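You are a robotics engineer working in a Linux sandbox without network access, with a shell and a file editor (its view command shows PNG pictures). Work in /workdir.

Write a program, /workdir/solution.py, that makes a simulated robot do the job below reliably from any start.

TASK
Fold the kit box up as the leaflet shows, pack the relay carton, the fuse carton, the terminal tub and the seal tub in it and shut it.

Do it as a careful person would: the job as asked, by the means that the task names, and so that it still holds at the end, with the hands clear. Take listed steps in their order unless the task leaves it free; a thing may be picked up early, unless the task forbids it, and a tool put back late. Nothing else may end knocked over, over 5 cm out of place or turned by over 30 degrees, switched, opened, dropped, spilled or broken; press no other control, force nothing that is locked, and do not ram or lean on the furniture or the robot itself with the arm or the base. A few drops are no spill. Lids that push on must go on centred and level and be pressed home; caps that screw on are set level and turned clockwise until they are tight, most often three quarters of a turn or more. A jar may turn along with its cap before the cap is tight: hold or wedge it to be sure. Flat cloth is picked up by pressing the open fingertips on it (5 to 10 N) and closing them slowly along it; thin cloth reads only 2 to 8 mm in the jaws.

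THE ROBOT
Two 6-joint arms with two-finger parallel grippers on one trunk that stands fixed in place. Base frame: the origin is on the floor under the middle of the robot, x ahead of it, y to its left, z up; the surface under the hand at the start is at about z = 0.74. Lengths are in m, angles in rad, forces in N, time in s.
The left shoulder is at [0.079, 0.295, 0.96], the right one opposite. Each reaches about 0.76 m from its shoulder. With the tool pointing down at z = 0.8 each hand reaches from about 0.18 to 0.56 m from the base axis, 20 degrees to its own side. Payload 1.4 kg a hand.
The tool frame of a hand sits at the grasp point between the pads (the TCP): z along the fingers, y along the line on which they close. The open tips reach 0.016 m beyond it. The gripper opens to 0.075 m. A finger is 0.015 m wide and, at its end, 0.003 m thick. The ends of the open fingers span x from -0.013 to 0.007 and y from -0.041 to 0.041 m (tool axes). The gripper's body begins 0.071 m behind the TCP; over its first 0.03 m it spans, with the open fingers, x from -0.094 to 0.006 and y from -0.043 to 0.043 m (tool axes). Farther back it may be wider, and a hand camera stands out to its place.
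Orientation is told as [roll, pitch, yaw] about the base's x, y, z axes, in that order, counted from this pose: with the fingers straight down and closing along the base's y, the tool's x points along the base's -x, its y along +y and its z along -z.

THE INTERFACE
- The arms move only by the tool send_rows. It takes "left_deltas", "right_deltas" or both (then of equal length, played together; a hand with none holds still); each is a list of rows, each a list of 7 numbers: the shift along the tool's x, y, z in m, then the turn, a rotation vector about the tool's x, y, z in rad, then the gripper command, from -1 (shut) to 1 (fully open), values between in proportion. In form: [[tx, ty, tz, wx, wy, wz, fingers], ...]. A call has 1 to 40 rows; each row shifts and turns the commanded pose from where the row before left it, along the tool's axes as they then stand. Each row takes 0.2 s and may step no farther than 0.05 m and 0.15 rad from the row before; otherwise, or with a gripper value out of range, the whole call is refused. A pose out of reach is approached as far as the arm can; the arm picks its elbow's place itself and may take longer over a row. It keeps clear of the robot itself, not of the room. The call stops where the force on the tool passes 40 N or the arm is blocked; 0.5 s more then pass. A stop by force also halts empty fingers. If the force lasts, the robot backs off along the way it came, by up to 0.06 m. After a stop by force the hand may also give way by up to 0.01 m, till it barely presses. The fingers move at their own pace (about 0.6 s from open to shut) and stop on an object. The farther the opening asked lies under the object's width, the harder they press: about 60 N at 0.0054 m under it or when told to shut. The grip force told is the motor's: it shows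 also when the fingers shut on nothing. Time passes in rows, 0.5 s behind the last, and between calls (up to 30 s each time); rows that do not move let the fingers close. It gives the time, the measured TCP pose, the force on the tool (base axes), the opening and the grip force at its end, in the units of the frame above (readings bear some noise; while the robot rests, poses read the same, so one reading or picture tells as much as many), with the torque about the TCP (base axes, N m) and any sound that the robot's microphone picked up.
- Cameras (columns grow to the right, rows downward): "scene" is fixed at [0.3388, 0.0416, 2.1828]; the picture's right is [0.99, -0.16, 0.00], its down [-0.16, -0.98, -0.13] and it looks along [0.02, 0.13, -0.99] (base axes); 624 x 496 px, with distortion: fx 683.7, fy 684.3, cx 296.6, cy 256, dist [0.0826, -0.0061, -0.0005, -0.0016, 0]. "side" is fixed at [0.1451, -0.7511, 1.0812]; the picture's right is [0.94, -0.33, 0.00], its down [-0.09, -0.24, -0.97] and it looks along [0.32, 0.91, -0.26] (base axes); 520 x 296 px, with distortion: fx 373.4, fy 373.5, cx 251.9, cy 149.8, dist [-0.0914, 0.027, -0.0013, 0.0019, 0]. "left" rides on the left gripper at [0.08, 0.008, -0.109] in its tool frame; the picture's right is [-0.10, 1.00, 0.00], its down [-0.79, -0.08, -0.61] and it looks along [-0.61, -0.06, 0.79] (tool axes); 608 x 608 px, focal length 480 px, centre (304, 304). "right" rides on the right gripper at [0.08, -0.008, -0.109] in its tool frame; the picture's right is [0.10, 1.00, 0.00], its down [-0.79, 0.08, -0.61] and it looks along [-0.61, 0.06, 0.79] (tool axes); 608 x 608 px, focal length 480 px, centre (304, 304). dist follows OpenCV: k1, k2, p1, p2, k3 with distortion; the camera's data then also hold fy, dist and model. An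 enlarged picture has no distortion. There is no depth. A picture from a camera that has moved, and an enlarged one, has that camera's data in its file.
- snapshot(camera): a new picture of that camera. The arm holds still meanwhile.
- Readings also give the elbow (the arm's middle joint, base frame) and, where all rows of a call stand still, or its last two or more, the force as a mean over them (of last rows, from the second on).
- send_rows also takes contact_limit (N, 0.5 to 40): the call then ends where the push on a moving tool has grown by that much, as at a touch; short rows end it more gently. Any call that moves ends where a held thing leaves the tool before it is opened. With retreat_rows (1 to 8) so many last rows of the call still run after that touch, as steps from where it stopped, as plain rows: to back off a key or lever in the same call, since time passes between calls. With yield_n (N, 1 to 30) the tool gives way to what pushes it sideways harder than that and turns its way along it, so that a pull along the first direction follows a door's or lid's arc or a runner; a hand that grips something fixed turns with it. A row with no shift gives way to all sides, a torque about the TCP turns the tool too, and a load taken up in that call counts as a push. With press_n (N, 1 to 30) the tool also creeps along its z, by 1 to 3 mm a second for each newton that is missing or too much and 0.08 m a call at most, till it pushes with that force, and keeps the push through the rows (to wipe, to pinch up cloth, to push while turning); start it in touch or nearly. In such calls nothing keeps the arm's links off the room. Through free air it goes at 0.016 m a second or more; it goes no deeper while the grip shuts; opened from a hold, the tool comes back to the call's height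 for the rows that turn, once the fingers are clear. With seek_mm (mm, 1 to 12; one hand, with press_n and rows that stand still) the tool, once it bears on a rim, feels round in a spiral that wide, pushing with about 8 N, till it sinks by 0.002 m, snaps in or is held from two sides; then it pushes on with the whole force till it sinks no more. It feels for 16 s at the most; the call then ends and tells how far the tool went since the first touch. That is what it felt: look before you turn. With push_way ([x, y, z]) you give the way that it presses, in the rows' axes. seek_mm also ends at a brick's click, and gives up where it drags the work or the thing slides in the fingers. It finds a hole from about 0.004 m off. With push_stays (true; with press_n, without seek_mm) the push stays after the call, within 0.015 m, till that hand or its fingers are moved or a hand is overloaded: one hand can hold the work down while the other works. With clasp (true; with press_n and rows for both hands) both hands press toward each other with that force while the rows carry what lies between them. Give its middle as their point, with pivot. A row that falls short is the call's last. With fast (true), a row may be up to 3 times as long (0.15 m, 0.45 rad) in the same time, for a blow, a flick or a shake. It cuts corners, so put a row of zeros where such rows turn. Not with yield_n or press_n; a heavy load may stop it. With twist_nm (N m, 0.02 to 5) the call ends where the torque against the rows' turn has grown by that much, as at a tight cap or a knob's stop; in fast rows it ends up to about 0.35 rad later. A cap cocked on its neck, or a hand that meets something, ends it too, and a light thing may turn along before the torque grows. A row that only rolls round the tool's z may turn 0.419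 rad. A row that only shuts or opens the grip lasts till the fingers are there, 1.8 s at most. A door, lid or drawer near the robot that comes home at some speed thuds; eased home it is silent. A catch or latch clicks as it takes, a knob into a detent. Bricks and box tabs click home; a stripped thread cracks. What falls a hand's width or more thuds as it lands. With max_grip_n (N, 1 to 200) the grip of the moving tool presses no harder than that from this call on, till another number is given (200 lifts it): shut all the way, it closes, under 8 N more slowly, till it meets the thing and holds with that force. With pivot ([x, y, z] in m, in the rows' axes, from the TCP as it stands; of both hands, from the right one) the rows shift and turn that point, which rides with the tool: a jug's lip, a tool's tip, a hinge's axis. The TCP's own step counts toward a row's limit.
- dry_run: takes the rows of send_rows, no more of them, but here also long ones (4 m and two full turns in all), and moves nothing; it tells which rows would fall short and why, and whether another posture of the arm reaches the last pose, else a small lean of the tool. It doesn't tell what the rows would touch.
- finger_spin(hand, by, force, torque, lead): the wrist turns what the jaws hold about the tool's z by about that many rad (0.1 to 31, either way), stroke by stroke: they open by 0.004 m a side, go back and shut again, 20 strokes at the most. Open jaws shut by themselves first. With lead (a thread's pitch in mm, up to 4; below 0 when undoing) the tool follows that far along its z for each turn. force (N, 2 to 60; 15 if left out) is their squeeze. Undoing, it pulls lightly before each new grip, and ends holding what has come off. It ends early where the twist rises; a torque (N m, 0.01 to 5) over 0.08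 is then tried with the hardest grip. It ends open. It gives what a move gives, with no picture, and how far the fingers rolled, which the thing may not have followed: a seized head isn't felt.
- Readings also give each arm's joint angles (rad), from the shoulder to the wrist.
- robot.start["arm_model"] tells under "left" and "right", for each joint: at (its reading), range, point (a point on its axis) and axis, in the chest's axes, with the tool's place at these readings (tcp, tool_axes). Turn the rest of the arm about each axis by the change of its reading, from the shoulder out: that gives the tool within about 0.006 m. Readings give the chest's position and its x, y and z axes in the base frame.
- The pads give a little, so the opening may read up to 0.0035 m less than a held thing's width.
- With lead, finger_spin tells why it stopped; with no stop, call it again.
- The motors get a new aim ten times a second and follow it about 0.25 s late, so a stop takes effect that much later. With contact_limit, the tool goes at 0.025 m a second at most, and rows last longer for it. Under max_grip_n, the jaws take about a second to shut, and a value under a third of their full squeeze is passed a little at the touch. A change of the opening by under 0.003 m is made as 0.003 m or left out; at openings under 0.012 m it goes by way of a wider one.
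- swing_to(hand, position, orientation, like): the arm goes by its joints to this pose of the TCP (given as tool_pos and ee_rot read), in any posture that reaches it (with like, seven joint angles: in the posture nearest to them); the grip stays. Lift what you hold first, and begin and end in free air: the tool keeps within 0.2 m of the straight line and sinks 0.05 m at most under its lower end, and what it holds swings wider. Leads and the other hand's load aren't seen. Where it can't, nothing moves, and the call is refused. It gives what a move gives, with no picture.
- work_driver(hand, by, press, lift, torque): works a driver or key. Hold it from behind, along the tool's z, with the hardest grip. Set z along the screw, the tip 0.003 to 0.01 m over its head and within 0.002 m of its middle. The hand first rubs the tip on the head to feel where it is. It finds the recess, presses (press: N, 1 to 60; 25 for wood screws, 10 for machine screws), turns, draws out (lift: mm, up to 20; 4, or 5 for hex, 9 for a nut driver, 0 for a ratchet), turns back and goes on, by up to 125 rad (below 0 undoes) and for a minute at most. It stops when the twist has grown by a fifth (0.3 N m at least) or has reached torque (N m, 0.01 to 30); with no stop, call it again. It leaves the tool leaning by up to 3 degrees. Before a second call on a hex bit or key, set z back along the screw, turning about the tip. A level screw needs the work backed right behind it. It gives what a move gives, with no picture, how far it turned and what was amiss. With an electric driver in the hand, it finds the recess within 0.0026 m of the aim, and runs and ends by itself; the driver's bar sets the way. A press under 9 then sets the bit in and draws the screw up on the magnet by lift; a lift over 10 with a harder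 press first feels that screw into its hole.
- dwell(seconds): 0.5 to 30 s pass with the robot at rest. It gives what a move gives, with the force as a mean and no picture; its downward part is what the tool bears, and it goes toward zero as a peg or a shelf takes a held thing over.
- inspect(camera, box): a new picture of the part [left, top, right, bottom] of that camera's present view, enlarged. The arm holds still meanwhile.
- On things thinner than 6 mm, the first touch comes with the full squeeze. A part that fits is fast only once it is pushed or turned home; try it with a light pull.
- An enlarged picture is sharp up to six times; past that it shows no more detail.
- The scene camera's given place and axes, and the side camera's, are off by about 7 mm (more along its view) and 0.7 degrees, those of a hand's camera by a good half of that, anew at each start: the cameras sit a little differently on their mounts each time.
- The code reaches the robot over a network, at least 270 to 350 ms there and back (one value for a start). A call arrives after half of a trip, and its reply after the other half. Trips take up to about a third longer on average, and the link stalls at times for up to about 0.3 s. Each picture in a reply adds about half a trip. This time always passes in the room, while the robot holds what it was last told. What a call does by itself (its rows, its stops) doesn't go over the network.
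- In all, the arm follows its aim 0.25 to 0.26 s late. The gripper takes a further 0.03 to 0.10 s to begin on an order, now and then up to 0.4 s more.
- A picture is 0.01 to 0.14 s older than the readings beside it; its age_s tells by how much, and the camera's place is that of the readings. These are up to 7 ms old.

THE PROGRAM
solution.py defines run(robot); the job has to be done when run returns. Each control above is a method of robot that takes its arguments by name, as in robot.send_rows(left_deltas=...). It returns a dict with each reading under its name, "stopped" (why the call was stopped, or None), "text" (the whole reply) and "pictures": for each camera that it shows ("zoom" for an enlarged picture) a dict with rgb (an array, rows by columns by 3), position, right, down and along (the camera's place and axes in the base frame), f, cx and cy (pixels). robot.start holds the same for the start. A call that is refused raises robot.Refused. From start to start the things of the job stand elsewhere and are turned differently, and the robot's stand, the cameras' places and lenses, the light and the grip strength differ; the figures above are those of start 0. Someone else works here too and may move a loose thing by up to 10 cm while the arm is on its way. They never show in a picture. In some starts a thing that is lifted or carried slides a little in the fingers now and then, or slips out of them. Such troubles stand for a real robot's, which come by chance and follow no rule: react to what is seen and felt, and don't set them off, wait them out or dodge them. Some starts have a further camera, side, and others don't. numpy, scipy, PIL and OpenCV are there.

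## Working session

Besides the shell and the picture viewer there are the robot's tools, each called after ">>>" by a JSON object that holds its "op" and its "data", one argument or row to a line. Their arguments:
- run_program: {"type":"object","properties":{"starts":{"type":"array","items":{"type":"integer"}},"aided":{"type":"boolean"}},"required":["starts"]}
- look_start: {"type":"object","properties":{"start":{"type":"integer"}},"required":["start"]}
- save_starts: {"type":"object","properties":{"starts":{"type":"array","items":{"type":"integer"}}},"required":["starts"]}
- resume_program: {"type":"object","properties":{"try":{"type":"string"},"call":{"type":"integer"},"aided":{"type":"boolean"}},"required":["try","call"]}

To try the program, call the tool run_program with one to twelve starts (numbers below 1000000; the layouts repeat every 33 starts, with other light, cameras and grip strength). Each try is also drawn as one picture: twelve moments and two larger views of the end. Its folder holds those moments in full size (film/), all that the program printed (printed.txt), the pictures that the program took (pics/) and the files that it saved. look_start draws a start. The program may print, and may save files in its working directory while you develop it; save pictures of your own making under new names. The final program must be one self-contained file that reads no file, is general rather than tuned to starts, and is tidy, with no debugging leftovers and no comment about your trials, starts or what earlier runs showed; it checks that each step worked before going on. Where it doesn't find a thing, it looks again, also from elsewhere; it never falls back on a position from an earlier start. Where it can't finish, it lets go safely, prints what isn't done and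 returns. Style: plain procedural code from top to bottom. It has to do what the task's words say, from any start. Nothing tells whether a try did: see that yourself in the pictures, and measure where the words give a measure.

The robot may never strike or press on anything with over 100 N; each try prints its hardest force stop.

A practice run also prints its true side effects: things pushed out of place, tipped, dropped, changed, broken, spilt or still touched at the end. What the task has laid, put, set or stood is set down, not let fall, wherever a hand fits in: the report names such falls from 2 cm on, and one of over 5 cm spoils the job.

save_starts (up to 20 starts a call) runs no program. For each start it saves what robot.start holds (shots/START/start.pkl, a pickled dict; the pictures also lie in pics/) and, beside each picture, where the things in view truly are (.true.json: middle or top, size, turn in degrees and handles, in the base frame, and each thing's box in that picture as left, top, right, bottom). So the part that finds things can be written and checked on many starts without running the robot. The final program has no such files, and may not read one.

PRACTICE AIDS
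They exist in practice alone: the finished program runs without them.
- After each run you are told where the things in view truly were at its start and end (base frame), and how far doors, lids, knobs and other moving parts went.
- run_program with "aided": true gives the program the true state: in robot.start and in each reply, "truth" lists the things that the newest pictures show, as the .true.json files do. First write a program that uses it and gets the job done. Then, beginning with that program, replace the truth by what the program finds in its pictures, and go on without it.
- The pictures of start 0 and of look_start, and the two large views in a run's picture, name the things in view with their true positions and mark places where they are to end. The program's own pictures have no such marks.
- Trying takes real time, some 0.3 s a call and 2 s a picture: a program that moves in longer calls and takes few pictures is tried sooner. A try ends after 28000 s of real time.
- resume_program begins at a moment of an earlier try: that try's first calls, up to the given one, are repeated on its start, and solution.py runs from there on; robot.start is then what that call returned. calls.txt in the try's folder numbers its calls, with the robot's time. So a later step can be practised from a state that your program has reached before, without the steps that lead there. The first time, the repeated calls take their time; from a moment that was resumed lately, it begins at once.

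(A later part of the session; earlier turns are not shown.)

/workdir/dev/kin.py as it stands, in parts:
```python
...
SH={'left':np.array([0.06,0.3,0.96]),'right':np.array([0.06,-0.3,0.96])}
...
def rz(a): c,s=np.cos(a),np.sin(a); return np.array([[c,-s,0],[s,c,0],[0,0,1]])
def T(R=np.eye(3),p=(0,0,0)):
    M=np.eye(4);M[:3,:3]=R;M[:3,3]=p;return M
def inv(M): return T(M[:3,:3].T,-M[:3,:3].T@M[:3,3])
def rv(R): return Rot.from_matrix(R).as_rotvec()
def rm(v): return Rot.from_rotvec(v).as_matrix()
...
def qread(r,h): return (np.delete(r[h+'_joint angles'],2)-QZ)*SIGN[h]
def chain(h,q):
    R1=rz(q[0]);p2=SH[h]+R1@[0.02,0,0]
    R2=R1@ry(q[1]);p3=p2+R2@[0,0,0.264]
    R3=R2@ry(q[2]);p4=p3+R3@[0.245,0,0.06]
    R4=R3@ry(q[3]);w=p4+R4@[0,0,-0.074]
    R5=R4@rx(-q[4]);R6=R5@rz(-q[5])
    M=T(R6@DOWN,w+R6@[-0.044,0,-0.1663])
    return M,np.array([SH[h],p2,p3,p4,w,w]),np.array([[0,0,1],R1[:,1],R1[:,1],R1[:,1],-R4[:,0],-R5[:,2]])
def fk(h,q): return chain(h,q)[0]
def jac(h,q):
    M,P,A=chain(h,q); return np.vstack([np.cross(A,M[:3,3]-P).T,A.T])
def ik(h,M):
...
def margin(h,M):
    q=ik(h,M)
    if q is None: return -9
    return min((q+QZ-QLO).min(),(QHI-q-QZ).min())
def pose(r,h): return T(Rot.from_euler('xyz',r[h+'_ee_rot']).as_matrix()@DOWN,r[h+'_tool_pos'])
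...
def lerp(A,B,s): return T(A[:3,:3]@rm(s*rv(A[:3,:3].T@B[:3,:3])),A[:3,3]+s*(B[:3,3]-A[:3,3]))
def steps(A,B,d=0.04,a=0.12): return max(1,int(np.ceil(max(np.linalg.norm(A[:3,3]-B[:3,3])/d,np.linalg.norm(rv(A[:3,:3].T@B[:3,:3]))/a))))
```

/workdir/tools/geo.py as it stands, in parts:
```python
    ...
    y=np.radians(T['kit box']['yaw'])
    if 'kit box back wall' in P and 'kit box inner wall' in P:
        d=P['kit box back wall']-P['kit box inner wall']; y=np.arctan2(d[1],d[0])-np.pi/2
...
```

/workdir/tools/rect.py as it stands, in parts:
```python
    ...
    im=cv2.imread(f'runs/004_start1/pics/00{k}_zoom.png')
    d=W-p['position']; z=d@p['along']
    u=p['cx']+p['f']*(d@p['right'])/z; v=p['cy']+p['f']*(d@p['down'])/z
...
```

```bash
cd /workdir; cat > tools/fric.py <<'E'
import sys,pickle; sys.path.insert(0,'/workdir/dev')
from kin import *
import cv2
S,L=pickle.load(open(sys.argv[1],'rb'))
for h in SH:
    E=[];D=[];F=[];prev=qread(S,h);FK=[]
    for hh,P,r in L:
        if hh!=h: continue
        q=qread(r,h); qc=ik(h,P[-1]); q2=ik(h,pose(r,h))
        FK.append(np.r_[(fk(h,q)[:3,3]-pose(r,h)[:3,3])*1000,q2-q])
        E.append(q-qc);D.append(q-prev);prev=q
        if r['stopped']: print(r['stopped'])
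        F.append(jac(h,q).T@np.r_[r[h+'_wrist_force'],r[h+'_ft_torque']])
    E,D,F=map(np.array,(E,D,F))
    print(h,'fk',np.mean(FK,0),np.std(FK,0))
    for j in range(6):
        up=D[:,j]>0.003;dn=D[:,j]<-0.003
        print(j,'up %.4f %.4f (%d) dn %.4f %.4f (%d)  still %.4f..%.4f'%(E[up,j].mean(),E[up,j].std(),up.sum(),E[dn,j].mean(),E[dn,j].std(),dn.sum(),E[~up&~dn,j].min(),E[~up&~dn,j].max()),'k',np.polyfit(E[:,j],F[:,j],1), np.corrcoef(E[:,j],F[:,j])[0,1].round(2))
ims=[cv2.resize(r['pictures'][h]['rgb'][:,:,::-1],(304,304)) for h,P,r in L if r['pictures']]
cv2.imwrite('view/a.jpg',np.vstack([np.hstack(ims[k:k+5]) for k in (0,14)]))
E
python3 tools/fric.py runs/006_start1/log.pkl
```

```text
left fk [ 0.0083 -0.0363  0.0371  0.     -0.      0.0002 -0.     -0.0001  0.0001] [0.2767 0.2512 0.3377 0.0006 0.0009 0.0018 0.0016 0.0008 0.0009]
0 up -0.0049 0.0023 (27) dn 0.0032 0.0022 (33)  still -0.0089..0.0056 k [26.3943  0.0644] 0.3
1 up -0.0133 0.0089 (18) dn 0.0077 0.0141 (24)  still -0.0210..0.0199 k [-9.491   0.3327] -0.22
2 up 0.0050 0.0093 (26) dn 0.0107 0.0089 (40)  still -0.0017..0.0270 k [69.0142 -0.1429] 0.58
3 up -0.0068 0.0061 (33) dn -0.0007 0.0074 (31)  still -0.0141..0.0153 k [-40.0111   0.2063] -0.33
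4 up -0.0093 0.0030 (33) dn 0.0064 0.0030 (20)  still -0.0147..0.0123 k [ 4.7603 -0.0236] 0.29
5 up -0.0063 0.0024 (26) dn 0.0068 0.0038 (29)  still -0.0105..0.0082 k [6.3374 0.0323] 0.36
right fk [-0.0623  0.0355 -0.0237 -0.0001 -0.0002  0.0002 -0.0003  0.0001 -0.0001] [0.2387 0.2776 0.2941 0.0006 0.001  0.0013 0.0012 0.0008 0.0011]
0 up -0.0041 0.0018 (32) dn 0.0027 0.0020 (32)  still -0.0063..0.0054 k [22.8653  0.0575] 0.24
1 up -0.0107 0.0034 (17) dn 0.0098 0.0116 (17)  still -0.0115..0.0182 k [2.2271 0.236 ] 0.06
2 up -0.0033 0.0077 (23) dn 0.0079 0.0044 (26)  still -0.0125..0.0123 k [79.6718  0.1178] 0.69
3 up -0.0055 0.0054 (23) dn 0.0030 0.0051 (29)  still -0.0084..0.0077 k [-33.0813   0.1323] -0.35
4 up -0.0077 0.0041 (29) dn 0.0083 0.0028 (19)  still -0.0096..0.0108 k [ 5.444 -0.04 ] 0.28
5 up -0.0064 0.0034 (29) dn 0.0050 0.0029 (27)  still -0.0100..0.0074 k [4.9081 0.008 ] 0.36
```

View /workdir/view/a.jpg

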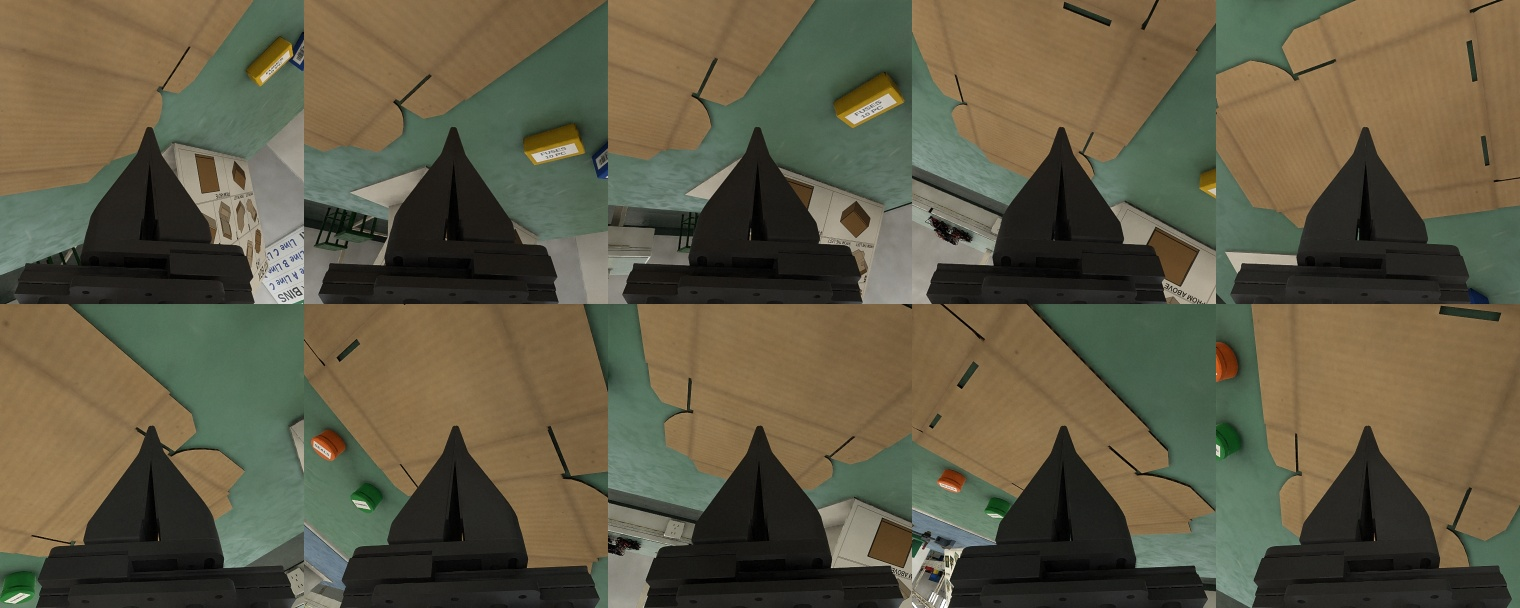

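```bash
cd /workdir
cat > dev/box.py <<'E'
from kin import *
import cv2
from scipy.ndimage import map_coordinates
TABLE=0.74; TH=0.003
def sym(p): return p+[(-x,y) for x,y in p[::-1]]
def mir(p): return [(-x,y) for x,y in p[::-1]]
_side=[(86.5,-63.2),(129.3,-63.2),(129.3,63.2),(86.5,63.2)]
_fe=[(89.3,-63.2),(89.3,-118),(117.3,-118),(127.2,-98.4),(127.2,-63.2)]
_be=[(89.3,63.2),(127.2,63.2),(127.2,93.8),(117.3,113.4),(89.3,113.4)]
_wing=[(82.2,116),(88.5,117.3),(95.5,121.8),(103,129.7),(110,141),(116.6,154.2),(116.6,212.5),(82.2,226)]
# name: parent, hinge point, hinge axis, outline (counter-clockwise)
PANELS={
 'base':(None,None,None,sym([(86.5,-66.5),(86.5,66.5)])),
 'rside':('base',(86.5,0),(0,-1),_side),'lside':('base',(-86.5,0),(0,1),mir(_side)),
 'rfe':('rside',(0,-63.2),(-1,0),_fe),'lfe':('lside',(0,-63.2),(-1,0),mir(_fe)),
 'rbe':('rside',(0,63.2),(1,0),_be),'lbe':('lside',(0,63.2),(1,0),mir(_be)),
 'front':('base',(0,-66.5),(-1,0),sym([(87.6,-109.5),(87.6,-71),(86.3,-66.5)])),
 'top':('front',(0,-109.5),(-1,0),sym([(83.4,-116.4),(83.4,-109.5)])),
 'inner':('top',(0,-116.4),(-1,0),sym([(29.9,-156.2),(31.8,-159.2),(62.8,-159.2),(64.9,-156.2),(80.5,-156.2),(83.4,-116.4)])),
 'back':('base',(0,66.5),(1,0),sym([(86.2,66.5),(86.2,109.8)])),
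 'lid':('back',(0,109.8),(1,0),sym([(82.2,109.8),(82.2,232.7)])),
 'rwing':('lid',(82.2,0),(0,-1),_wing),'lwing':('lid',(-82.2,0),(0,1),mir(_wing)),
 'flap':('lid',(0,232.7),(1,0),sym([(77,232.7),(65.5,267.3)])),
}
NAMES=list(PANELS); HINGES=NAMES[1:]
TRUE={'rside':'right side','lside':'left side','rfe':'right front ear','lfe':'left front ear','rbe':'right back ear','lbe':'left back ear','front':'front wall','top':'wall top','inner':'inner wall','back':'back wall','lid':'lid','rwing':'right lid wing','lwing':'left lid wing','flap':'lid flap'}
OUT=[np.array(PANELS[n][3],float)/1000 for n in NAMES]
_slot=[(29.2,-61.3),(29.2,-56.8),(65.6,-56.8),(65.6,-61.3)]
SLOTS=[np.array(_slot)/1000,np.array(mir(_slot))/1000]
PARENT=[-1]+[NAMES.index(PANELS[n][0]) for n in HINGES]
HP=np.array([[0,0,0]]+[[*PANELS[n][1],0] for n in HINGES])/1000
HA=np.array([[0,0,0]]+[[*PANELS[n][2],0] for n in HINGES],float)
ANC=np.zeros((15,15),bool)
for i in range(1,15): ANC[i]=ANC[PARENT[i]]; ANC[i,i]=True
def frames(B,ang):
    F=[B]; RR=Rot.from_rotvec(HA[1:]*np.asarray(ang)[:,None]).as_matrix()
    for i in range(1,15): F.append(F[PARENT[i]]@T(RR[i-1],HP[i]-RR[i-1]@HP[i]))
    return np.array(F)
def samples(step=0.003):
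    I,P,N=[],[],[]
    for i,poly in list(enumerate(OUT))+[(0,s) for s in SLOTS]:
        for a,b in zip(poly,np.roll(poly,-1,0)):
            L=np.linalg.norm(b-a); n=int(L/step)
            for s in (np.arange(n)+0.5)/max(n,1):
                I.append(i);P.append([*(a+s*(b-a)),0]);N.append([(b-a)[1]/L,-(b-a)[0]/L,0])
    return np.array(I),np.array(P),np.array(N)
SI,SP,SN=samples()
def camT(p): return T(np.stack([p['right'],p['down'],p['along']],1),p['position'])
def ortho(M):
    u,_,v=np.linalg.svd(M[:3,:3]); return T(u@v,M[:3,3])
def project(p,C,X):
    c=(X-C[:3,3])@C[:3,:3]; z=np.maximum(c[...,2],1e-3); x,y=c[...,0]/z,c[...,1]/z
    if 'dist' in p:
        k1,k2,p1,p2,k3=p['dist']; r=np.minimum(x*x+y*y,1.5); g=1+r*(k1+r*(k2+r*k3))
        x,y=x*g+2*p1*x*y+p2*(r+2*x*x),y*g+p1*(r+2*y*y)+2*p2*x*y
    return np.stack([p['cx']+p['f']*x-PIX,p['cy']+p.get('fy',p['f'])*y-PIX],-1)
PIX=0.5
def inside(poly,xy):
    a=poly[None];b=np.roll(poly,-1,0)[None];x=xy[:,:1];y=xy[:,1:2]
    cr=((a[...,1]>y)!=(b[...,1]>y))&(x<(b[...,0]-a[...,0])*(y-a[...,1])/(b[...,1]-a[...,1]+1e-15)+a[...,0])
    return cr.sum(1)%2==1
def cast(F,O,X):
    """share of the way from O to X at which each panel is met (inf: not)"""
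    S=np.full((15,len(X)),np.inf)
    for i in range(15):
        o=(O-F[i,:3,3])@F[i,:3,:3]; d=(X-O)@F[i,:3,:3]
        for z in (-TH/2,TH/2):
            s=(z-o[2])/(d[:,2]+1e-12); xy=o[:2]+s[:,None]*d[:,:2]
            hit=(s>0)&inside(OUT[i],xy)
            if i==0: hit&=~(inside(SLOTS[0],xy)|inside(SLOTS[1],xy))
            S[i]=np.where(hit,np.minimum(S[i],s),S[i])
    return S
def draw(p,C,F,im=None,col=(0,255,255),k=1):
    if im is None: im=cv2.resize(p['rgb'][:,:,::-1],None,fx=k,fy=k,interpolation=cv2.INTER_CUBIC)
    for i in range(15):
        P=np.c_[OUT[i],np.zeros(len(OUT[i]))]@F[i,:3,:3].T+F[i,:3,3]
        if ((P-C[:3,3])@C[:3,2]).min()<0.01: continue
        cv2.polylines(im,[np.round(((project(p,C,P)+0.5)*k-0.5)*16).astype(np.int32)],True,col,1,cv2.LINE_AA,4)
    return im
def truth(r):
    D={t['name']:t for t in r['truth']}; b=D['kit box']
    ang={n:D['kit box '+m]['now'] for n,m in TRUE.items() if 'kit box '+m in D}
    return b,ang,D
E
cat > tools/pnp.py <<'E'
import sys,pickle; sys.path.insert(0,'/workdir/dev')
from box import *
def feat(p):
    im=cv2.GaussianBlur(p['rgb'].astype('f4'),(0,0),0.6)
    return (im[...,0]-im[...,1])/(im[...,0]+im[...,1]+10), im
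def fit(p,C,F,dbg=False):
    f,im=feat(p); H,W=f.shape
    for R in (40,40,25,15,10,6,4,3,3):
        O=C[:3,3]; Fi=F[SI]
        X=np.einsum('nij,nj->ni',Fi[:,:3,:3],SP)+Fi[:,:3,3]; N=np.einsum('nij,nj->ni',Fi[:,:3,:3],SN); Z=Fi[:,:3,2]
        v=O-X; X=X+Z*(TH/2*-np.sign((v*Z).sum(1))*np.sign((v*N).sum(1)))[:,None]
        t=np.cross(Z,N); m=np.cross(t,v); m*=(np.sign((m*N).sum(1))/np.linalg.norm(m,axis=1))[:,None]
        free=np.isinf(cast(F,O,X+0.0007*m)).all(0)
        u=project(p,C,X); n=project(p,C,X+1e-3*t)-u; n=np.c_[n[:,1],-n[:,0]]; n/=np.linalg.norm(n,axis=1)[:,None]
        n*=np.sign(((project(p,C,X+1e-3*m)-u)*n).sum(1))[:,None]
        ok=free&(u>3).all(1)&(u[:,0]<W-4)&(u[:,1]<H-4)&((X-O)@C[:3,2]>0.03)
        X,u,n=X[ok],u[ok],n[ok]
        s=np.arange(-R-3,R+3.1,0.5); q=u[:,None]+s[None,:,None]*n[:,None]
        pr=map_coordinates(f,[q[...,1],q[...,0]],order=1,mode='nearest')
        g=pr[:,4:-8]-pr[:,8:-4]; good=(pr[:,:-12]>0.07)&(pr[:,12:]<-0.04)
        g=np.where(good,g,0)*np.exp(-0.5*(s[6:-6]/R/1.2)**2); k=g.argmax(1); ok=g.max(1)>0.05
        i=np.arange(len(k))[:,None]; w=pr[i,k[:,None]+np.arange(13)]
        a,b=w[:,:2].mean(1),w[:,-2:].mean(1)
        d=s[k]+0.5*(((w-b[:,None])/(a-b+1e-9)[:,None]).clip(0,1).sum(1)-0.5)
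        X,u,n,d=X[ok],u[ok],n[ok],d[ok]
        def mv(x): return C@T(rm(x[3:]),x[:3])
        J=np.stack([((project(p,mv(e*1e-5),X)-u)*n).sum(1)/1e-5 for e in np.eye(6)],1)
        x=np.zeros(6)
        for it in range(8):
            w=1/(1+((d-J@x)/(R/5))**2)**2 if it else np.ones(len(d))
            A=(J.T*w)@J+np.diag([1/0.02**2]*3+[1/0.1**2]*3)*R; x=np.linalg.solve(A,(J.T*w)@d)
        C=mv(x)
    res=d-J@x
    return C,len(d),np.median(abs(res)),np.linalg.inv(A),(X,res)
if __name__=='__main__':
    S,L=pickle.load(open(sys.argv[1],'rb'))
    B=T(rz(np.radians(-93.6)),[0.365,-0.138,0.7415]);F=frames(B,np.zeros(14))
    ims=[];out=[]
    for h,P,r in L:
        if not r['pictures']: continue
        p=r['pictures'][h]; C0=ortho(camT(p)); M=pose(r,h)
        C,n,e,cov,_=fit(p,C0,F); Mt=C@inv(C0)@M
        print(h,n,'%.2f'%e,'dp',((Mt[:3,3]-M[:3,3])*1e3).round(1),'dr',np.degrees(rv(Mt[:3,:3]@M[:3,:3].T)).round(2),'tool',np.degrees(rv(M[:3,:3].T@Mt[:3,:3])).round(2),(np.sqrt(np.diag(cov))[:3]*1e3).round(1),qread(r,h).round(2))
        ims.append(cv2.resize(draw(p,C,F,draw(p,C0,F,col=(0,0,255))),(400,400)));out.append((h,M,Mt,n,e))
    pickle.dump(out,open('view/pnp.pkl','wb'))
    cv2.imwrite('view/a.jpg',np.vstack([np.hstack(ims[k:k+4]) for k in (1,14)]))
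E
python3 tools/pnp.py runs/006_start1/log.pkl
```

```text
right 132 0.09 dp [ -4.3 -12.4   1.4] dr [1.03 4.15 0.67] tool [-2.32  3.05  2.01] [2.2 1.5 1. ] [ 0.17  0.72 -0.04 -0.91 -0.6  -0.16]
right 169 0.13 dp [ -5.8 -17.5  -8.6] dr [-1.75  4.41  1.24] tool [-1.41  4.6  -0.94] [0.6 1.6 0.8] [ 0.69  0.53  0.18 -1.14  0.09  0.09]
right 162 0.17 dp [ -6.7 -15.1 -10.4] dr [-1.87  4.13  1.37] tool [-0.12  4.63 -1.01] [0.6 1.2 0.8] [ 0.67  0.52  0.16 -1.15  0.06  0.32]
right 279 0.17 dp [ -1.2 -15.   -6.4] dr [-2.71  4.28  0.31] tool [ 1.87  3.99 -2.52] [0.4 0.2 0.3] [ 0.89  0.51  0.16 -0.74  0.51  0.82]
right 256 0.29 dp [ -1.8 -13.   -0.6] dr [-0.44  4.77  0.35] tool [-3.82  2.52 -1.44] [0.3 0.6 0.1] [ 0.57  0.48  0.14 -0.66  0.28 -0.49]
right 140 0.08 dp [ -1.5 -14.8 -12.2] dr [-1.38  5.09  1.71] tool [-5.12  1.28 -1.69] [1.9 2.5 0.9] [ 0.5   0.41  0.43 -1.42  0.19 -0.94]
right 169 0.16 dp [  2.  -14.9   5.9] dr [-1.27  4.41 -0.78] tool [-1.32  4.24 -1.39] [0.5 0.5 0.2] [ 0.81  0.83 -0.1  -0.39  0.35  0.28]
right 220 0.16 dp [ -0.6 -16.8  -5.2] dr [-2.52  4.63  0.26] tool [-0.16  4.18 -3.22] [0.5 0.6 0.1] [ 0.89  0.45  0.44 -0.94  0.69  0.47]
right 125 0.11 dp [-4.5 -4.3  0.5] dr [0.63 3.61 0.7 ] tool [0.67 3.44 1.29] [0.8 1.4 0.3] [ 0.17  0.63  0.05 -0.98 -0.47  0.6 ]
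right 123 0.14 dp [-3.4 -6.7  3.2] dr [ 0.67  4.14 -0.1 ] tool [ 0.71  4.02 -0.98] [0.7 0.5 0.2] [ 0.4   0.94 -0.48 -0.32  0.22  0.75]
right 148 0.14 dp [ -0.4 -18.5  -5.4] dr [-2.38  4.76  0.25] tool [-2.15  4.49 -1.89] [0.9 0.9 0.5] [ 0.81  0.59  0.18 -0.92  0.39 -0.08]
right 171 0.12 dp [ -1.  -12.1  -0.7] dr [0.59 4.25 0.22] tool [-4.18  0.08  0.96] [1.1 1.5 0.5] [ 0.34  0.66 -0.02 -0.63 -0.32 -1.07]
right 268 0.14 dp [  0.2 -10.2   1.1] dr [-1.9   4.28 -0.61] tool [ 2.07  3.9  -1.66] [0.4 0.3 0.1] [ 0.82  0.66  0.   -0.4   0.42  0.93]
right 226 0.19 dp [-1.9 -5.8  4.2] dr [1.49 3.52 0.25] tool [-2.57  2.47  1.4 ] [0.3 0.3 0.1] [ 0.12  0.39  0.53 -0.96 -0.49 -0.23]
left 25 1.60 dp [-28.5 -18.7 -13.8] dr [-0.91  2.88 10.5 ] tool [ -0.08   3.87 -10.21] [ 7.2  4.7 10. ] [-0.87  0.98 -0.52 -0.67 -0.26 -0.16]
left 168 0.16 dp [ 6.8 21.5 -9. ] dr [ 3.06  3.56 -4.32] tool [-0.82  5.98  2.05] [0.3 0.4 0.1] [-0.74  1.1  -0.73 -0.6   0.39 -0.32]
left 229 0.20 dp [ 11.9  26.7 -18.5] dr [ 7.04  3.51 -4.24] tool [-5.97  1.93  6.36] [0.5 0.4 0.2] [-1.05  0.9  -0.5  -0.8  -0.32 -1.45]
left 253 0.25 dp [  7.2  18.7 -12.3] dr [ 4.19  3.24 -4.26] tool [0.25 6.26 2.66] [0.2 0.4 0.2] [-0.73  0.67  0.1  -1.18  0.29 -0.09]
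left 206 0.18 dp [  9.7  24.2 -11.4] dr [ 3.19  3.3  -4.06] tool [-4.21  4.01  1.94] [0.4 0.4 0.1] [-0.78  1.04 -0.6  -0.73  0.37 -1.02]
left 118 0.23 dp [12.9  9.5 -4.5] dr [ 7.46  4.08 -5.39] tool [3.4  8.74 3.66] [1.5 5.5 0.8] [-0.81  0.83 -0.33 -0.82  0.24  0.41]
left 49 0.13 dp [ 22.2 -32.  -22.7] dr [13.35  6.9   9.95] tool [-17.83   1.05  -2.38] [2.9 5.7 9.4] [-0.8   0.97 -0.75 -0.43 -0.41 -1.15]
left 18 1.30 dp [-22.2 -56.4  35.1] dr [-2.15 -9.47 10.74] tool [ -3.7   -4.55 -13.24] [10.2  8.8  6.5] [-1.08  1.1  -0.76 -0.21 -0.53 -0.96]
left 29 0.64 dp [  0.7 -14.8 -26.9] dr [1.95 2.55 1.9 ] tool [-1.27  3.06 -1.71] [6.5 4.2 5.4] [-0.82  0.98 -0.55 -0.34 -0.04 -0.61]
left 15 0.75 dp [ 30.3 -10.  -10.3] dr [-0.49  8.78 -0.86] tool [5.38 6.5  2.64] [10.5  8.9 11.5] [-0.84  0.95 -0.43 -0.76 -0.65 -0.26]
left 370 0.16 dp [ 7.3 15.  -3.6] dr [ 2.31  3.89 -4.03] tool [1.76 5.37 2.19] [0.2 0.3 0.1] [-0.66  0.87 -0.47 -0.45  0.35  0.18]
left 87 0.29 dp [  5.6 -34.3 -47.9] dr [ 8.84 -3.98  6.69] tool [-11.28  -0.92  -3.28] [1.  1.5 0.8] [-0.95  0.77 -0.31 -0.78 -0.09 -0.56]
left 336 0.24 dp [14.2 24.  -5.5] dr [ 4.09  4.08 -3.9 ] tool [-2.16  5.71  3.36] [0.3 0.5 0.1] [-0.96  0.96 -0.72 -0.28  0.09 -0.55]
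left 89 0.26 dp [ 2.2 29.4 -3.2] dr [-0.14 -2.6  -6.64] tool [ 3.47 -1.9   5.93] [2.  1.1 0.5] [-1.02  0.63  0.14 -0.87 -0.34 -1.46]
```

View /workdir/view/a.jpg

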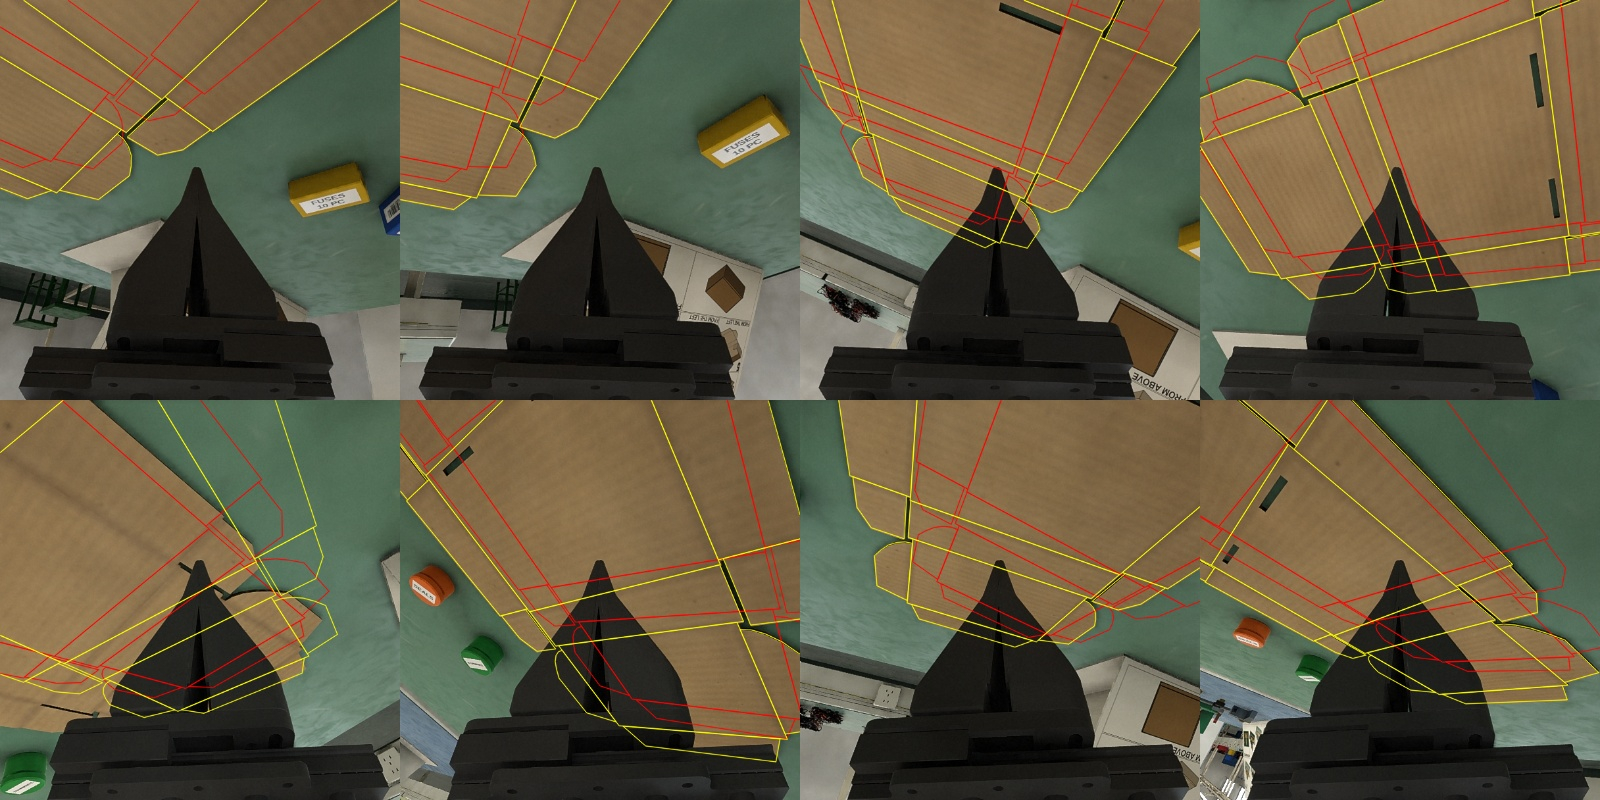

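```bash
cd /workdir; cat > tools/hid.py <<'E'
import sys,pickle; sys.path.insert(0,'/workdir/dev')
from box import *
from scipy.optimize import least_squares
out=pickle.load(open('view/pnp.pkl','rb'))
for h in SH:
    D=[(M,Mt) for hh,M,Mt,n,e in out if hh==h and n>110]
    for M,Mt in D: print(h,ik(h,M).round(2),np.degrees(ik(h,Mt)-ik(h,M)).round(2))
E
python3 tools/hid.py
```

```text
left [-0.74  1.1  -0.73 -0.6   0.4  -0.32] [  2.12   9.44 -16.56  14.54   1.08   6.89]
left [-1.05  0.9  -0.5  -0.79 -0.32 -1.45] [ 2.92  4.1  -5.46  7.02  1.77  7.29]
left [-0.73  0.67  0.09 -1.17  0.29 -0.09] [ 2.19  4.75 -6.63  9.05  1.18  6.72]
left [-0.78  1.05 -0.6  -0.72  0.37 -1.02] [  2.7    7.05 -11.71  11.94   1.43   7.13]
left [-0.81  0.83 -0.33 -0.82  0.24  0.41] [  1.08  12.1  -22.29  20.04  -0.67   7.  ]
left [-0.66  0.87 -0.46 -0.45  0.35  0.18] [  1.74   6.88 -10.97  10.75   0.43   6.16]
left [-0.96  0.97 -0.72 -0.29  0.09 -0.55] [  2.92   6.91 -10.73  10.18   0.7    6.86]
right [ 0.17  0.72 -0.04 -0.91 -0.6  -0.15] [-2.02  2.61 -4.4   7.4  -2.12 -2.87]
right [ 0.69  0.53  0.18 -1.14  0.09  0.09] [-2.06  1.06 -0.55  3.85 -2.51 -2.54]
right [ 0.67  0.52  0.16 -1.15  0.06  0.32] [-1.63  1.28 -0.59  3.62 -2.17 -2.3 ]
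right [ 0.89  0.51  0.16 -0.74  0.51  0.82] [-1.93  1.8  -1.1   2.94 -1.62 -2.48]
right [ 0.57  0.48  0.14 -0.66  0.28 -0.49] [-2.36  1.64 -2.25  4.2  -2.1  -2.8 ]
right [ 0.5   0.41  0.43 -1.42  0.19 -0.94] [-2.62  1.84 -2.16  4.97 -3.19 -3.16]
right [ 0.81  0.83 -0.1  -0.39  0.35  0.28] [-2.56  1.03 -1.77  3.88 -1.44 -2.61]
right [ 0.89  0.45  0.44 -0.94  0.69  0.47] [-2.54  1.1  -0.22  1.85 -1.98 -3.51]
right [ 0.17  0.63  0.05 -0.98 -0.47  0.6 ] [-0.86  1.96 -3.28  5.4  -1.57 -1.33]
right [ 0.4   0.94 -0.48 -0.32  0.22  0.75] [-1.36  2.56 -4.55  5.24 -1.93 -1.65]
right [ 0.81  0.59  0.18 -0.92  0.39 -0.07] [-2.5   1.58 -1.31  3.79 -1.98 -2.73]
right [ 0.33  0.66 -0.01 -0.63 -0.32 -1.07] [-2.29  3.   -4.27  6.03 -1.74 -2.76]
right [ 0.82  0.66  0.   -0.4   0.42  0.93] [-1.83  2.31 -2.77  4.08 -1.31 -1.82]
right [ 0.12  0.39  0.53 -0.96 -0.49 -0.24] [-1.83  2.26 -3.3   5.53 -1.87 -2.36]
```

```bash
cd /workdir; cat > tools/hid.py <<'E'
import sys,pickle; sys.path.insert(0,'/workdir/dev'); sys.path.insert(0,'/workdir/tools')
from box import *
from pnp import fit
from scipy.optimize import least_squares
S,L=pickle.load(open('runs/006_start1/log.pkl','rb'))
out=pickle.load(open('view/pnp.pkl','rb'))
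B=T(rz(np.radians(-93.6)),[0.365,-0.138,0.7415]);F=frames(B,np.zeros(14))
def grav(h,q):
    M,P,A=chain(h,q)
    c=[(P[1]+P[2])/2,(P[2]+P[3])/2,P[3],P[4],(M@[-.044,0,-.1,1])[:3]]; m=[1.5,1.0,.45,.35,.8]; first=[1,2,3,4,5]
    return np.array([sum(np.cross(c[k]-P[j],[0,0,-9.8*m[k]])@A[j] for k in range(5) if first[k]>=j) for j in range(6)])
def model(h,q,x,sg):
    return T(rm(x[3:6]),x[:3])@fk(h,q+x[6:12]+x[18:24]*grav(h,q)+x[24:30]*sg+x[30:36]*q)@T(rm(x[15:18]),x[12:15])
R=[(h,P,r) for h,P,r in L if r['pictures']]
res={}
for h in ('right','left'):
    D=[]
    for (hh,P,r),(_,M,Mt,n,e) in zip(R,out):
        if hh==h: D.append([ik(h,M),Mt,n,np.sign(ik(h,P[-1])-ik(h,M)),r,None])
    for name,sig in (('off',[0]*6+[.1]*6+[0]*24),('off+cam',[0]*6+[.1]*6+[.005]*3+[.01]*3+[0]*18),('off+cam+base',[.02]*6+[.1]*6+[.005]*3+[.01]*3+[0]*18),('+grav',[.02]*6+[.1]*6+[.005]*3+[.01]*3+[.01]*6+[0]*12),('grav nobase',[.001,.001,0,0,0,.003]+[.1]*6+[.005]*3+[.01]*3+[.02]*6+[0]*12),('+back',[.02]*6+[.1]*6+[.005]*3+[.01]*3+[.01]*6+[.01]*6+[0]*6),('+gain',[.02]*6+[.1]*6+[.005]*3+[.01]*3+[.01]*6+[0]*6+[.03]*6)):
        sig=np.array(sig)
        def rs(x):
            o=[]
            for q,Mt,n,sg,r,_ in D:
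                if n<110: continue
                E=model(h,q,x*sig,sg); o.append(np.r_[(E[:3,3]-Mt[:3,3])/1e-3,rv(E[:3,:3]@Mt[:3,:3].T)/0.005])
            return np.array(o)
        x=least_squares(lambda x:np.r_[rs(x).ravel(),x],np.zeros(36),loss='soft_l1').x
        print(h,name,np.sqrt((rs(x)**2).mean(0)).round(2),(x*sig*1000).round(1)[sig>0])
        if name in('off+cam','+grav'):
            for d in D:
                p=d[4]['pictures'][h]; C0=ortho(camT(p)); M=pose(d[4],h); K=inv(M)@C0
                C,n,e,cov,_=fit(p,model(h,d[0],x*sig,d[3])@K,F); d[1]=C@inv(K); d[2]=n
            print([d[2] for d in D])
E
python3 tools/hid.py
```

```text
right off [3.28 3.55 2.54 0.85 2.39 1.09] [-35.5  30.9 -36.1  76.4 -34.5 -41.1]
right off+cam [3.5  3.03 2.4  0.84 1.83 1.18] [-34.2  35.9 -49.7  87.1 -26.5 -38.5   2.1   1.1   1.3  -9.4  -2.3  -0.5]
[132, 169, 162, 279, 256, 140, 169, 220, 125, 123, 148, 171, 268, 226]
right off+cam+base [1.53 1.25 0.53 1.03 0.83 0.42] [ 24.1 -15.3  -7.8 -13.6  -7.2   3.4 -13.2  -0.1  16.4  58.3 -41.3 -14.6   4.5   1.1  -4.9  -7.1  -2.5  -0.3]
right +grav [0.91 1.3  0.63 0.68 0.57 0.41] [ 21.7 -16.1  -5.3 -13.5  -6.8   3.1 -13.7  12.1 -14.5  60.7 -43.3 -15.9   4.5   0.9  -2.6  -5.   -3.1  -0.3   0.   -0.5   4.1  12.3   3.2   0. ]
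[132, 169, 162, 279, 256, 140, 169, 220, 125, 123, 148, 171, 268, 226]
right grav nobase [1.08 1.48 1.26 0.77 0.75 0.79] [ 12.6  -2.5   3.1 -19.5  28.2 -21.9  62.9 -33.6 -22.9   4.7   1.2  -1.5  -0.9  -2.   -0.4   0.   -1.6   3.6  15.8   0.7   0. ]
right +back [0.72 0.65 0.64 0.66 0.38 0.54] [ 21.  -14.8  -5.4 -11.   -7.1   3.1 -13.7  25.1 -33.5  70.2 -42.2 -15.8   5.2   1.3  -3.   -4.6  -5.5  -0.4   0.   -1.    5.1   9.8   1.    0.   -3.6   0.6  -0.4  -2.3
  -2.3  -1.3]
right +gain [0.9  1.3  0.61 0.62 0.5  0.32] [ 23.3 -14.8  -6.6 -12.3  -8.2   3.4 -11.6  22.7  -8.3  51.7 -42.8 -16.2   4.5   1.   -3.4  -4.8  -4.7  -0.3  -0.   -1.6   2.8   1.3   0.2  -0.   -4.9  -1.3 -11.8 -17.6
  -4.9   0.3]
left off [3.92 4.69 2.58 4.8  1.86 1.79] [  42.9  102.2 -157.9  173.9   18.3  119.9]
left off+cam [2.96 2.69 2.57 3.54 1.77 1.72] [  34.1   70.4 -103.   140.4    9.7  107.3   -6.1    1.     0.8    6.2   15.8    0.6]
[164, 168, 229, 253, 206, 232, 151, 137, 88, 108, 370, 281, 336, 202]
left off+cam+base [1.54 1.34 0.94 0.47 0.64 0.45] [ 25.5   1.7 -11.5   3.5  -7.3  -4.   18.2   4.4  -0.6 106.7  19.8  85.8  -2.2  -0.3  -2.2   2.3   8.2   0.7]
left +grav [1.44 1.35 0.83 0.34 0.53 0.44] [ 24.8   2.1  -9.2   4.6  -7.   -3.8  19.7   9.2 -26.   99.   20.5  87.6  -2.   -0.1  -1.    2.    8.2   0.7   0.   -0.4   5.8   6.8   1.2   0. ]
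[164, 168, 229, 253, 206, 232, 151, 137, 88, 108, 370, 281, 336, 202]
left grav nobase [1.44 1.81 1.01 0.61 0.58 0.58] [ 10.   -0.1  -6.3  29.8  62.1 -59.9  92.1  12.7  95.7  -3.2  -0.3  -0.3   1.8  10.2   0.8  -0.   -2.5   7.4  10.4  -5.4   0. ]
left +back [0.7  0.68 0.85 0.26 0.42 0.43] [ 23.5   2.7  -5.2   4.   -6.2  -3.7  18.2  18.1 -31.9  92.   20.2  87.3  -1.1   0.4  -2.4   1.    7.2   0.6   0.    0.2   5.2   6.4  -2.1  -0.   -3.7  -3.   -1.4   0.2
  -1.7  -1.3]
left +gain [0.82 1.02 0.89 0.22 0.51 0.49] [ 21.1   5.8 -11.6   8.6  -3.1  -4.3  -4.8  26.2 -14.3  90.9  20.2  85.5  -1.7   0.5  -4.4   2.7   6.3   0.6   0.   -1.3   1.9   0.7   0.2  -0.  -27.7  -9.  -14.5 -12.8
  -2.6  -2.4]
```

```bash
cd /workdir
cat > solution.py <<'E'
import sys,pickle; sys.path.insert(0,'/workdir/dev')
from box import *
def run(robot):
    C={h:pose(robot.start,h) for h in SH}; L=[]
    def go(h,B,g,d=0.04,a=0.12):
        n=steps(C[h],B,d,a); P=[lerp(C[h],B,i/n) for i in range(n+1)]
        r=robot.send_rows(**{h+'_deltas':[row(P[i],P[i+1],g) for i in range(n)]+[[0]*6+[g]]*4})
        C[h]=B; return r
    cam=robot.start['pictures']['side']
    P=np.array([0.43,-0.42,1.03])
    v=P-cam['position']; v/=np.linalg.norm(v)
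    z=np.array([0,0,-1.]); z-=v*(z@v); z/=np.linalg.norm(z)
    for name,R,g in (('xz',np.stack([np.cross(v,z),v,z],1),-1),('yz',np.stack([v,np.cross(z,v),z],1),-1),('yzo',np.stack([v,np.cross(z,v),z],1),1)):
        B=T(R,P); print(margin('right',B))
        r=go('right',B,g)
        for dz,w in ((-0.07,125),(-0.015,42)):
            u=project(cam,camT(cam),P+dz*z)
            q=robot.inspect(camera='side',box=[int(max(0,u[0]-w*1.2)),int(max(0,u[1]-w)),int(u[0]+w*1.2),int(u[1]+w)])
            L.append((name,pose(r,'right'),q['pictures']['zoom']))
    pickle.dump(L,open('log.pkl','wb'))
E
```

```text
(no output)
```

>>> {"op": "run_program", "data": {
  "starts": [1]
}}

```text
start 1: the program ran to its end; ended at 13 s after 9 calls; force stops 0; side effects: none; picture: runs/007_start1/film.png
truly, at the start (base frame, m): kit box middle [0.365, -0.138, 0.741], turned -94.0 degrees; relay carton middle [0.379, 0.165, 0.755], turned 36.0 degrees; kit box inside top [0.367, -0.138, 0.743], turned -94.0 degrees; fuse carton middle [0.418, 0.097, 0.75], turned 164.0 degrees; terminal tub middle [0.453, -0.335, 0.753], turned -108.0 degrees; seal tub middle [0.36, -0.313, 0.751], turned 23.0 degrees; kit box right side middle [0.358, -0.246, 0.741], turned to 0.0 degrees (shut 90.0, open 0.0); kit box right front ear middle [0.268, -0.24, 0.741], turned to -0.0 degrees (shut 90.0, open 0.0); kit box right back ear middle [0.446, -0.251, 0.741], turned to 0.0 degrees (shut 90.0, open 0.0); kit box front wall middle [0.277, -0.132, 0.741], turned to -0.0 degrees (shut 90.0, open 0.0); kit box right lid wing middle [0.533, -0.247, 0.741], turned to 0.0 degrees (shut 90.0, open 0.0); kit box back wall middle [0.453, -0.144, 0.741], turned to -0.0 degrees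 (shut 90.0, open 0.0); kit box wall top middle [0.252, -0.131, 0.741], turned to -0.0 degrees (shut 90.0, open 0.0); kit box inner wall middle [0.228, -0.129, 0.741], turned to 0.0 degrees (shut 90.0, open 0.0); kit box lid middle [0.536, -0.149, 0.741], turned to -0.0 degrees (shut 90.0, open 0.0); kit box left side middle [0.372, -0.03, 0.741], turned to 0.0 degrees (shut 90.0, open 0.0)
truly, at the end (base frame, m): kit box middle [0.365, -0.138, 0.741], turned -94.0 degrees; relay carton middle [0.379, 0.165, 0.755], turned 36.0 degrees; kit box inside top [0.367, -0.138, 0.743], turned -94.0 degrees; fuse carton middle [0.418, 0.097, 0.75], turned 164.0 degrees; terminal tub middle [0.453, -0.335, 0.753], turned -108.0 degrees; seal tub middle [0.36, -0.313, 0.751], turned 23.0 degrees; kit box right back ear middle [0.446, -0.251, 0.741], turned to 0.0 degrees (shut 90.0, open 0.0); kit box right side middle [0.358, -0.246, 0.741], turned to 0.0 degrees (shut 90.0, open 0.0); kit box right lid wing middle [0.533, -0.247, 0.741], turned to 0.0 degrees (shut 90.0, open 0.0); kit box right front ear middle [0.268, -0.24, 0.741], turned to -0.0 degrees (shut 90.0, open 0.0); kit box back wall middle [0.453, -0.144, 0.741], turned to -0.0 degrees (shut 90.0, open 0.0); kit box lid middle [0.536, -0.149, 0.741], turned to -0.0 degrees (shut 90.0, open 0.0); kit box lid flap middle [0.615, -0.154, 0.741], turned to 0.0 degrees (shut 90.0, open 0.0); kit box front wall middle [0.277, -0.132, 0.741], turned to -0.0 degrees (shut 90.0, open 0.0); kit box wall top middle [0.252, -0.131, 0.741], turned to -0.0 degrees (shut 90.0, open 0.0); kit box inner wall middle [0.228, -0.129, 0.741], turned to 0.0 degrees (shut 90.0, open 0.0)
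truly, parts that move: kit box right side turns from 90 (shut) to 0 (open) degrees: 0 at the start, 0 to 0 on the way, 0 at the end; kit box right front ear turns from 90 (shut) to 0 (open) degrees: -0 at the start, -0 to -0 on the way, -0 at the end; kit box right back ear turns from 90 (shut) to 0 (open) degrees: 0 at the start, 0 to 0 on the way, 0 at the end; kit box front wall turns from 90 (shut) to 0 (open) degrees: -0 at the start, -0 to -0 on the way, -0 at the end; kit box right lid wing turns from 90 (shut) to 0 (open) degrees: 0 at the start, 0 to 0 on the way, 0 at the end; kit box back wall turns from 90 (shut) to 0 (open) degrees: -0 at the start, -0 to -0 on the way, -0 at the end; kit box wall top turns from 90 (shut) to 0 (open) degrees: -0 at the start, -0 to -0 on the way, -0 at the end; kit box inner wall turns from 90 (shut) to 0 (open) degrees: 0 at the start, 0 to 0 on the way, 0 at the end
0.07610810701803183
0.06556035131954197
0.06556035131954197
```

```bash
cd /workdir; cat > tools/prof.py <<'E'
import sys,pickle; sys.path.insert(0,'/workdir/dev')
from box import *
L=pickle.load(open('runs/007_start1/log.pkl','rb'))
ims=[]
for k,(name,M,p) in enumerate(L):
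    S=2.2 if k%2==0 else 7
    c0=(-20 if name=='xz' else 0, -75) if k%2==0 else (0,-12)
    a=(np.arange(560)-280)/S+c0[0]; b=(np.arange(520)-260)/S+c0[1]
    A,Bz=np.meshgrid(a,b)
    P=np.stack([A,0*A,Bz] if name=='xz' else [0*A,A,Bz],-1)/1000
    u=project(p,camT(p),P@M[:3,:3].T+M[:3,3]).astype('f4')
    im=cv2.remap((255*(p['rgb'][:,:,::-1]/255.)**0.55).astype('u1'),u[...,0],u[...,1],cv2.INTER_CUBIC)
    st=20 if k%2==0 else 10
    for g in range(-200,200,st):
        x=int((g-c0[0])*S+280); y=int((g-c0[1])*S+260)
        for yy in range(-200,200,st): cv2.drawMarker(im,(x,int((yy-c0[1])*S+260)),(0,0,255),cv2.MARKER_CROSS,4)
        cv2.putText(im,str(g),(x-8,10),0,0.35,(255,0,0)); cv2.putText(im,str(g),(0,y+3),0,0.35,(255,0,0))
    ims.append(im)
cv2.imwrite('view/a.png',np.vstack([np.hstack(ims[0::2]),np.hstack(ims[1::2])]))
E
python3 tools/prof.py
```

```text
(no output)
```

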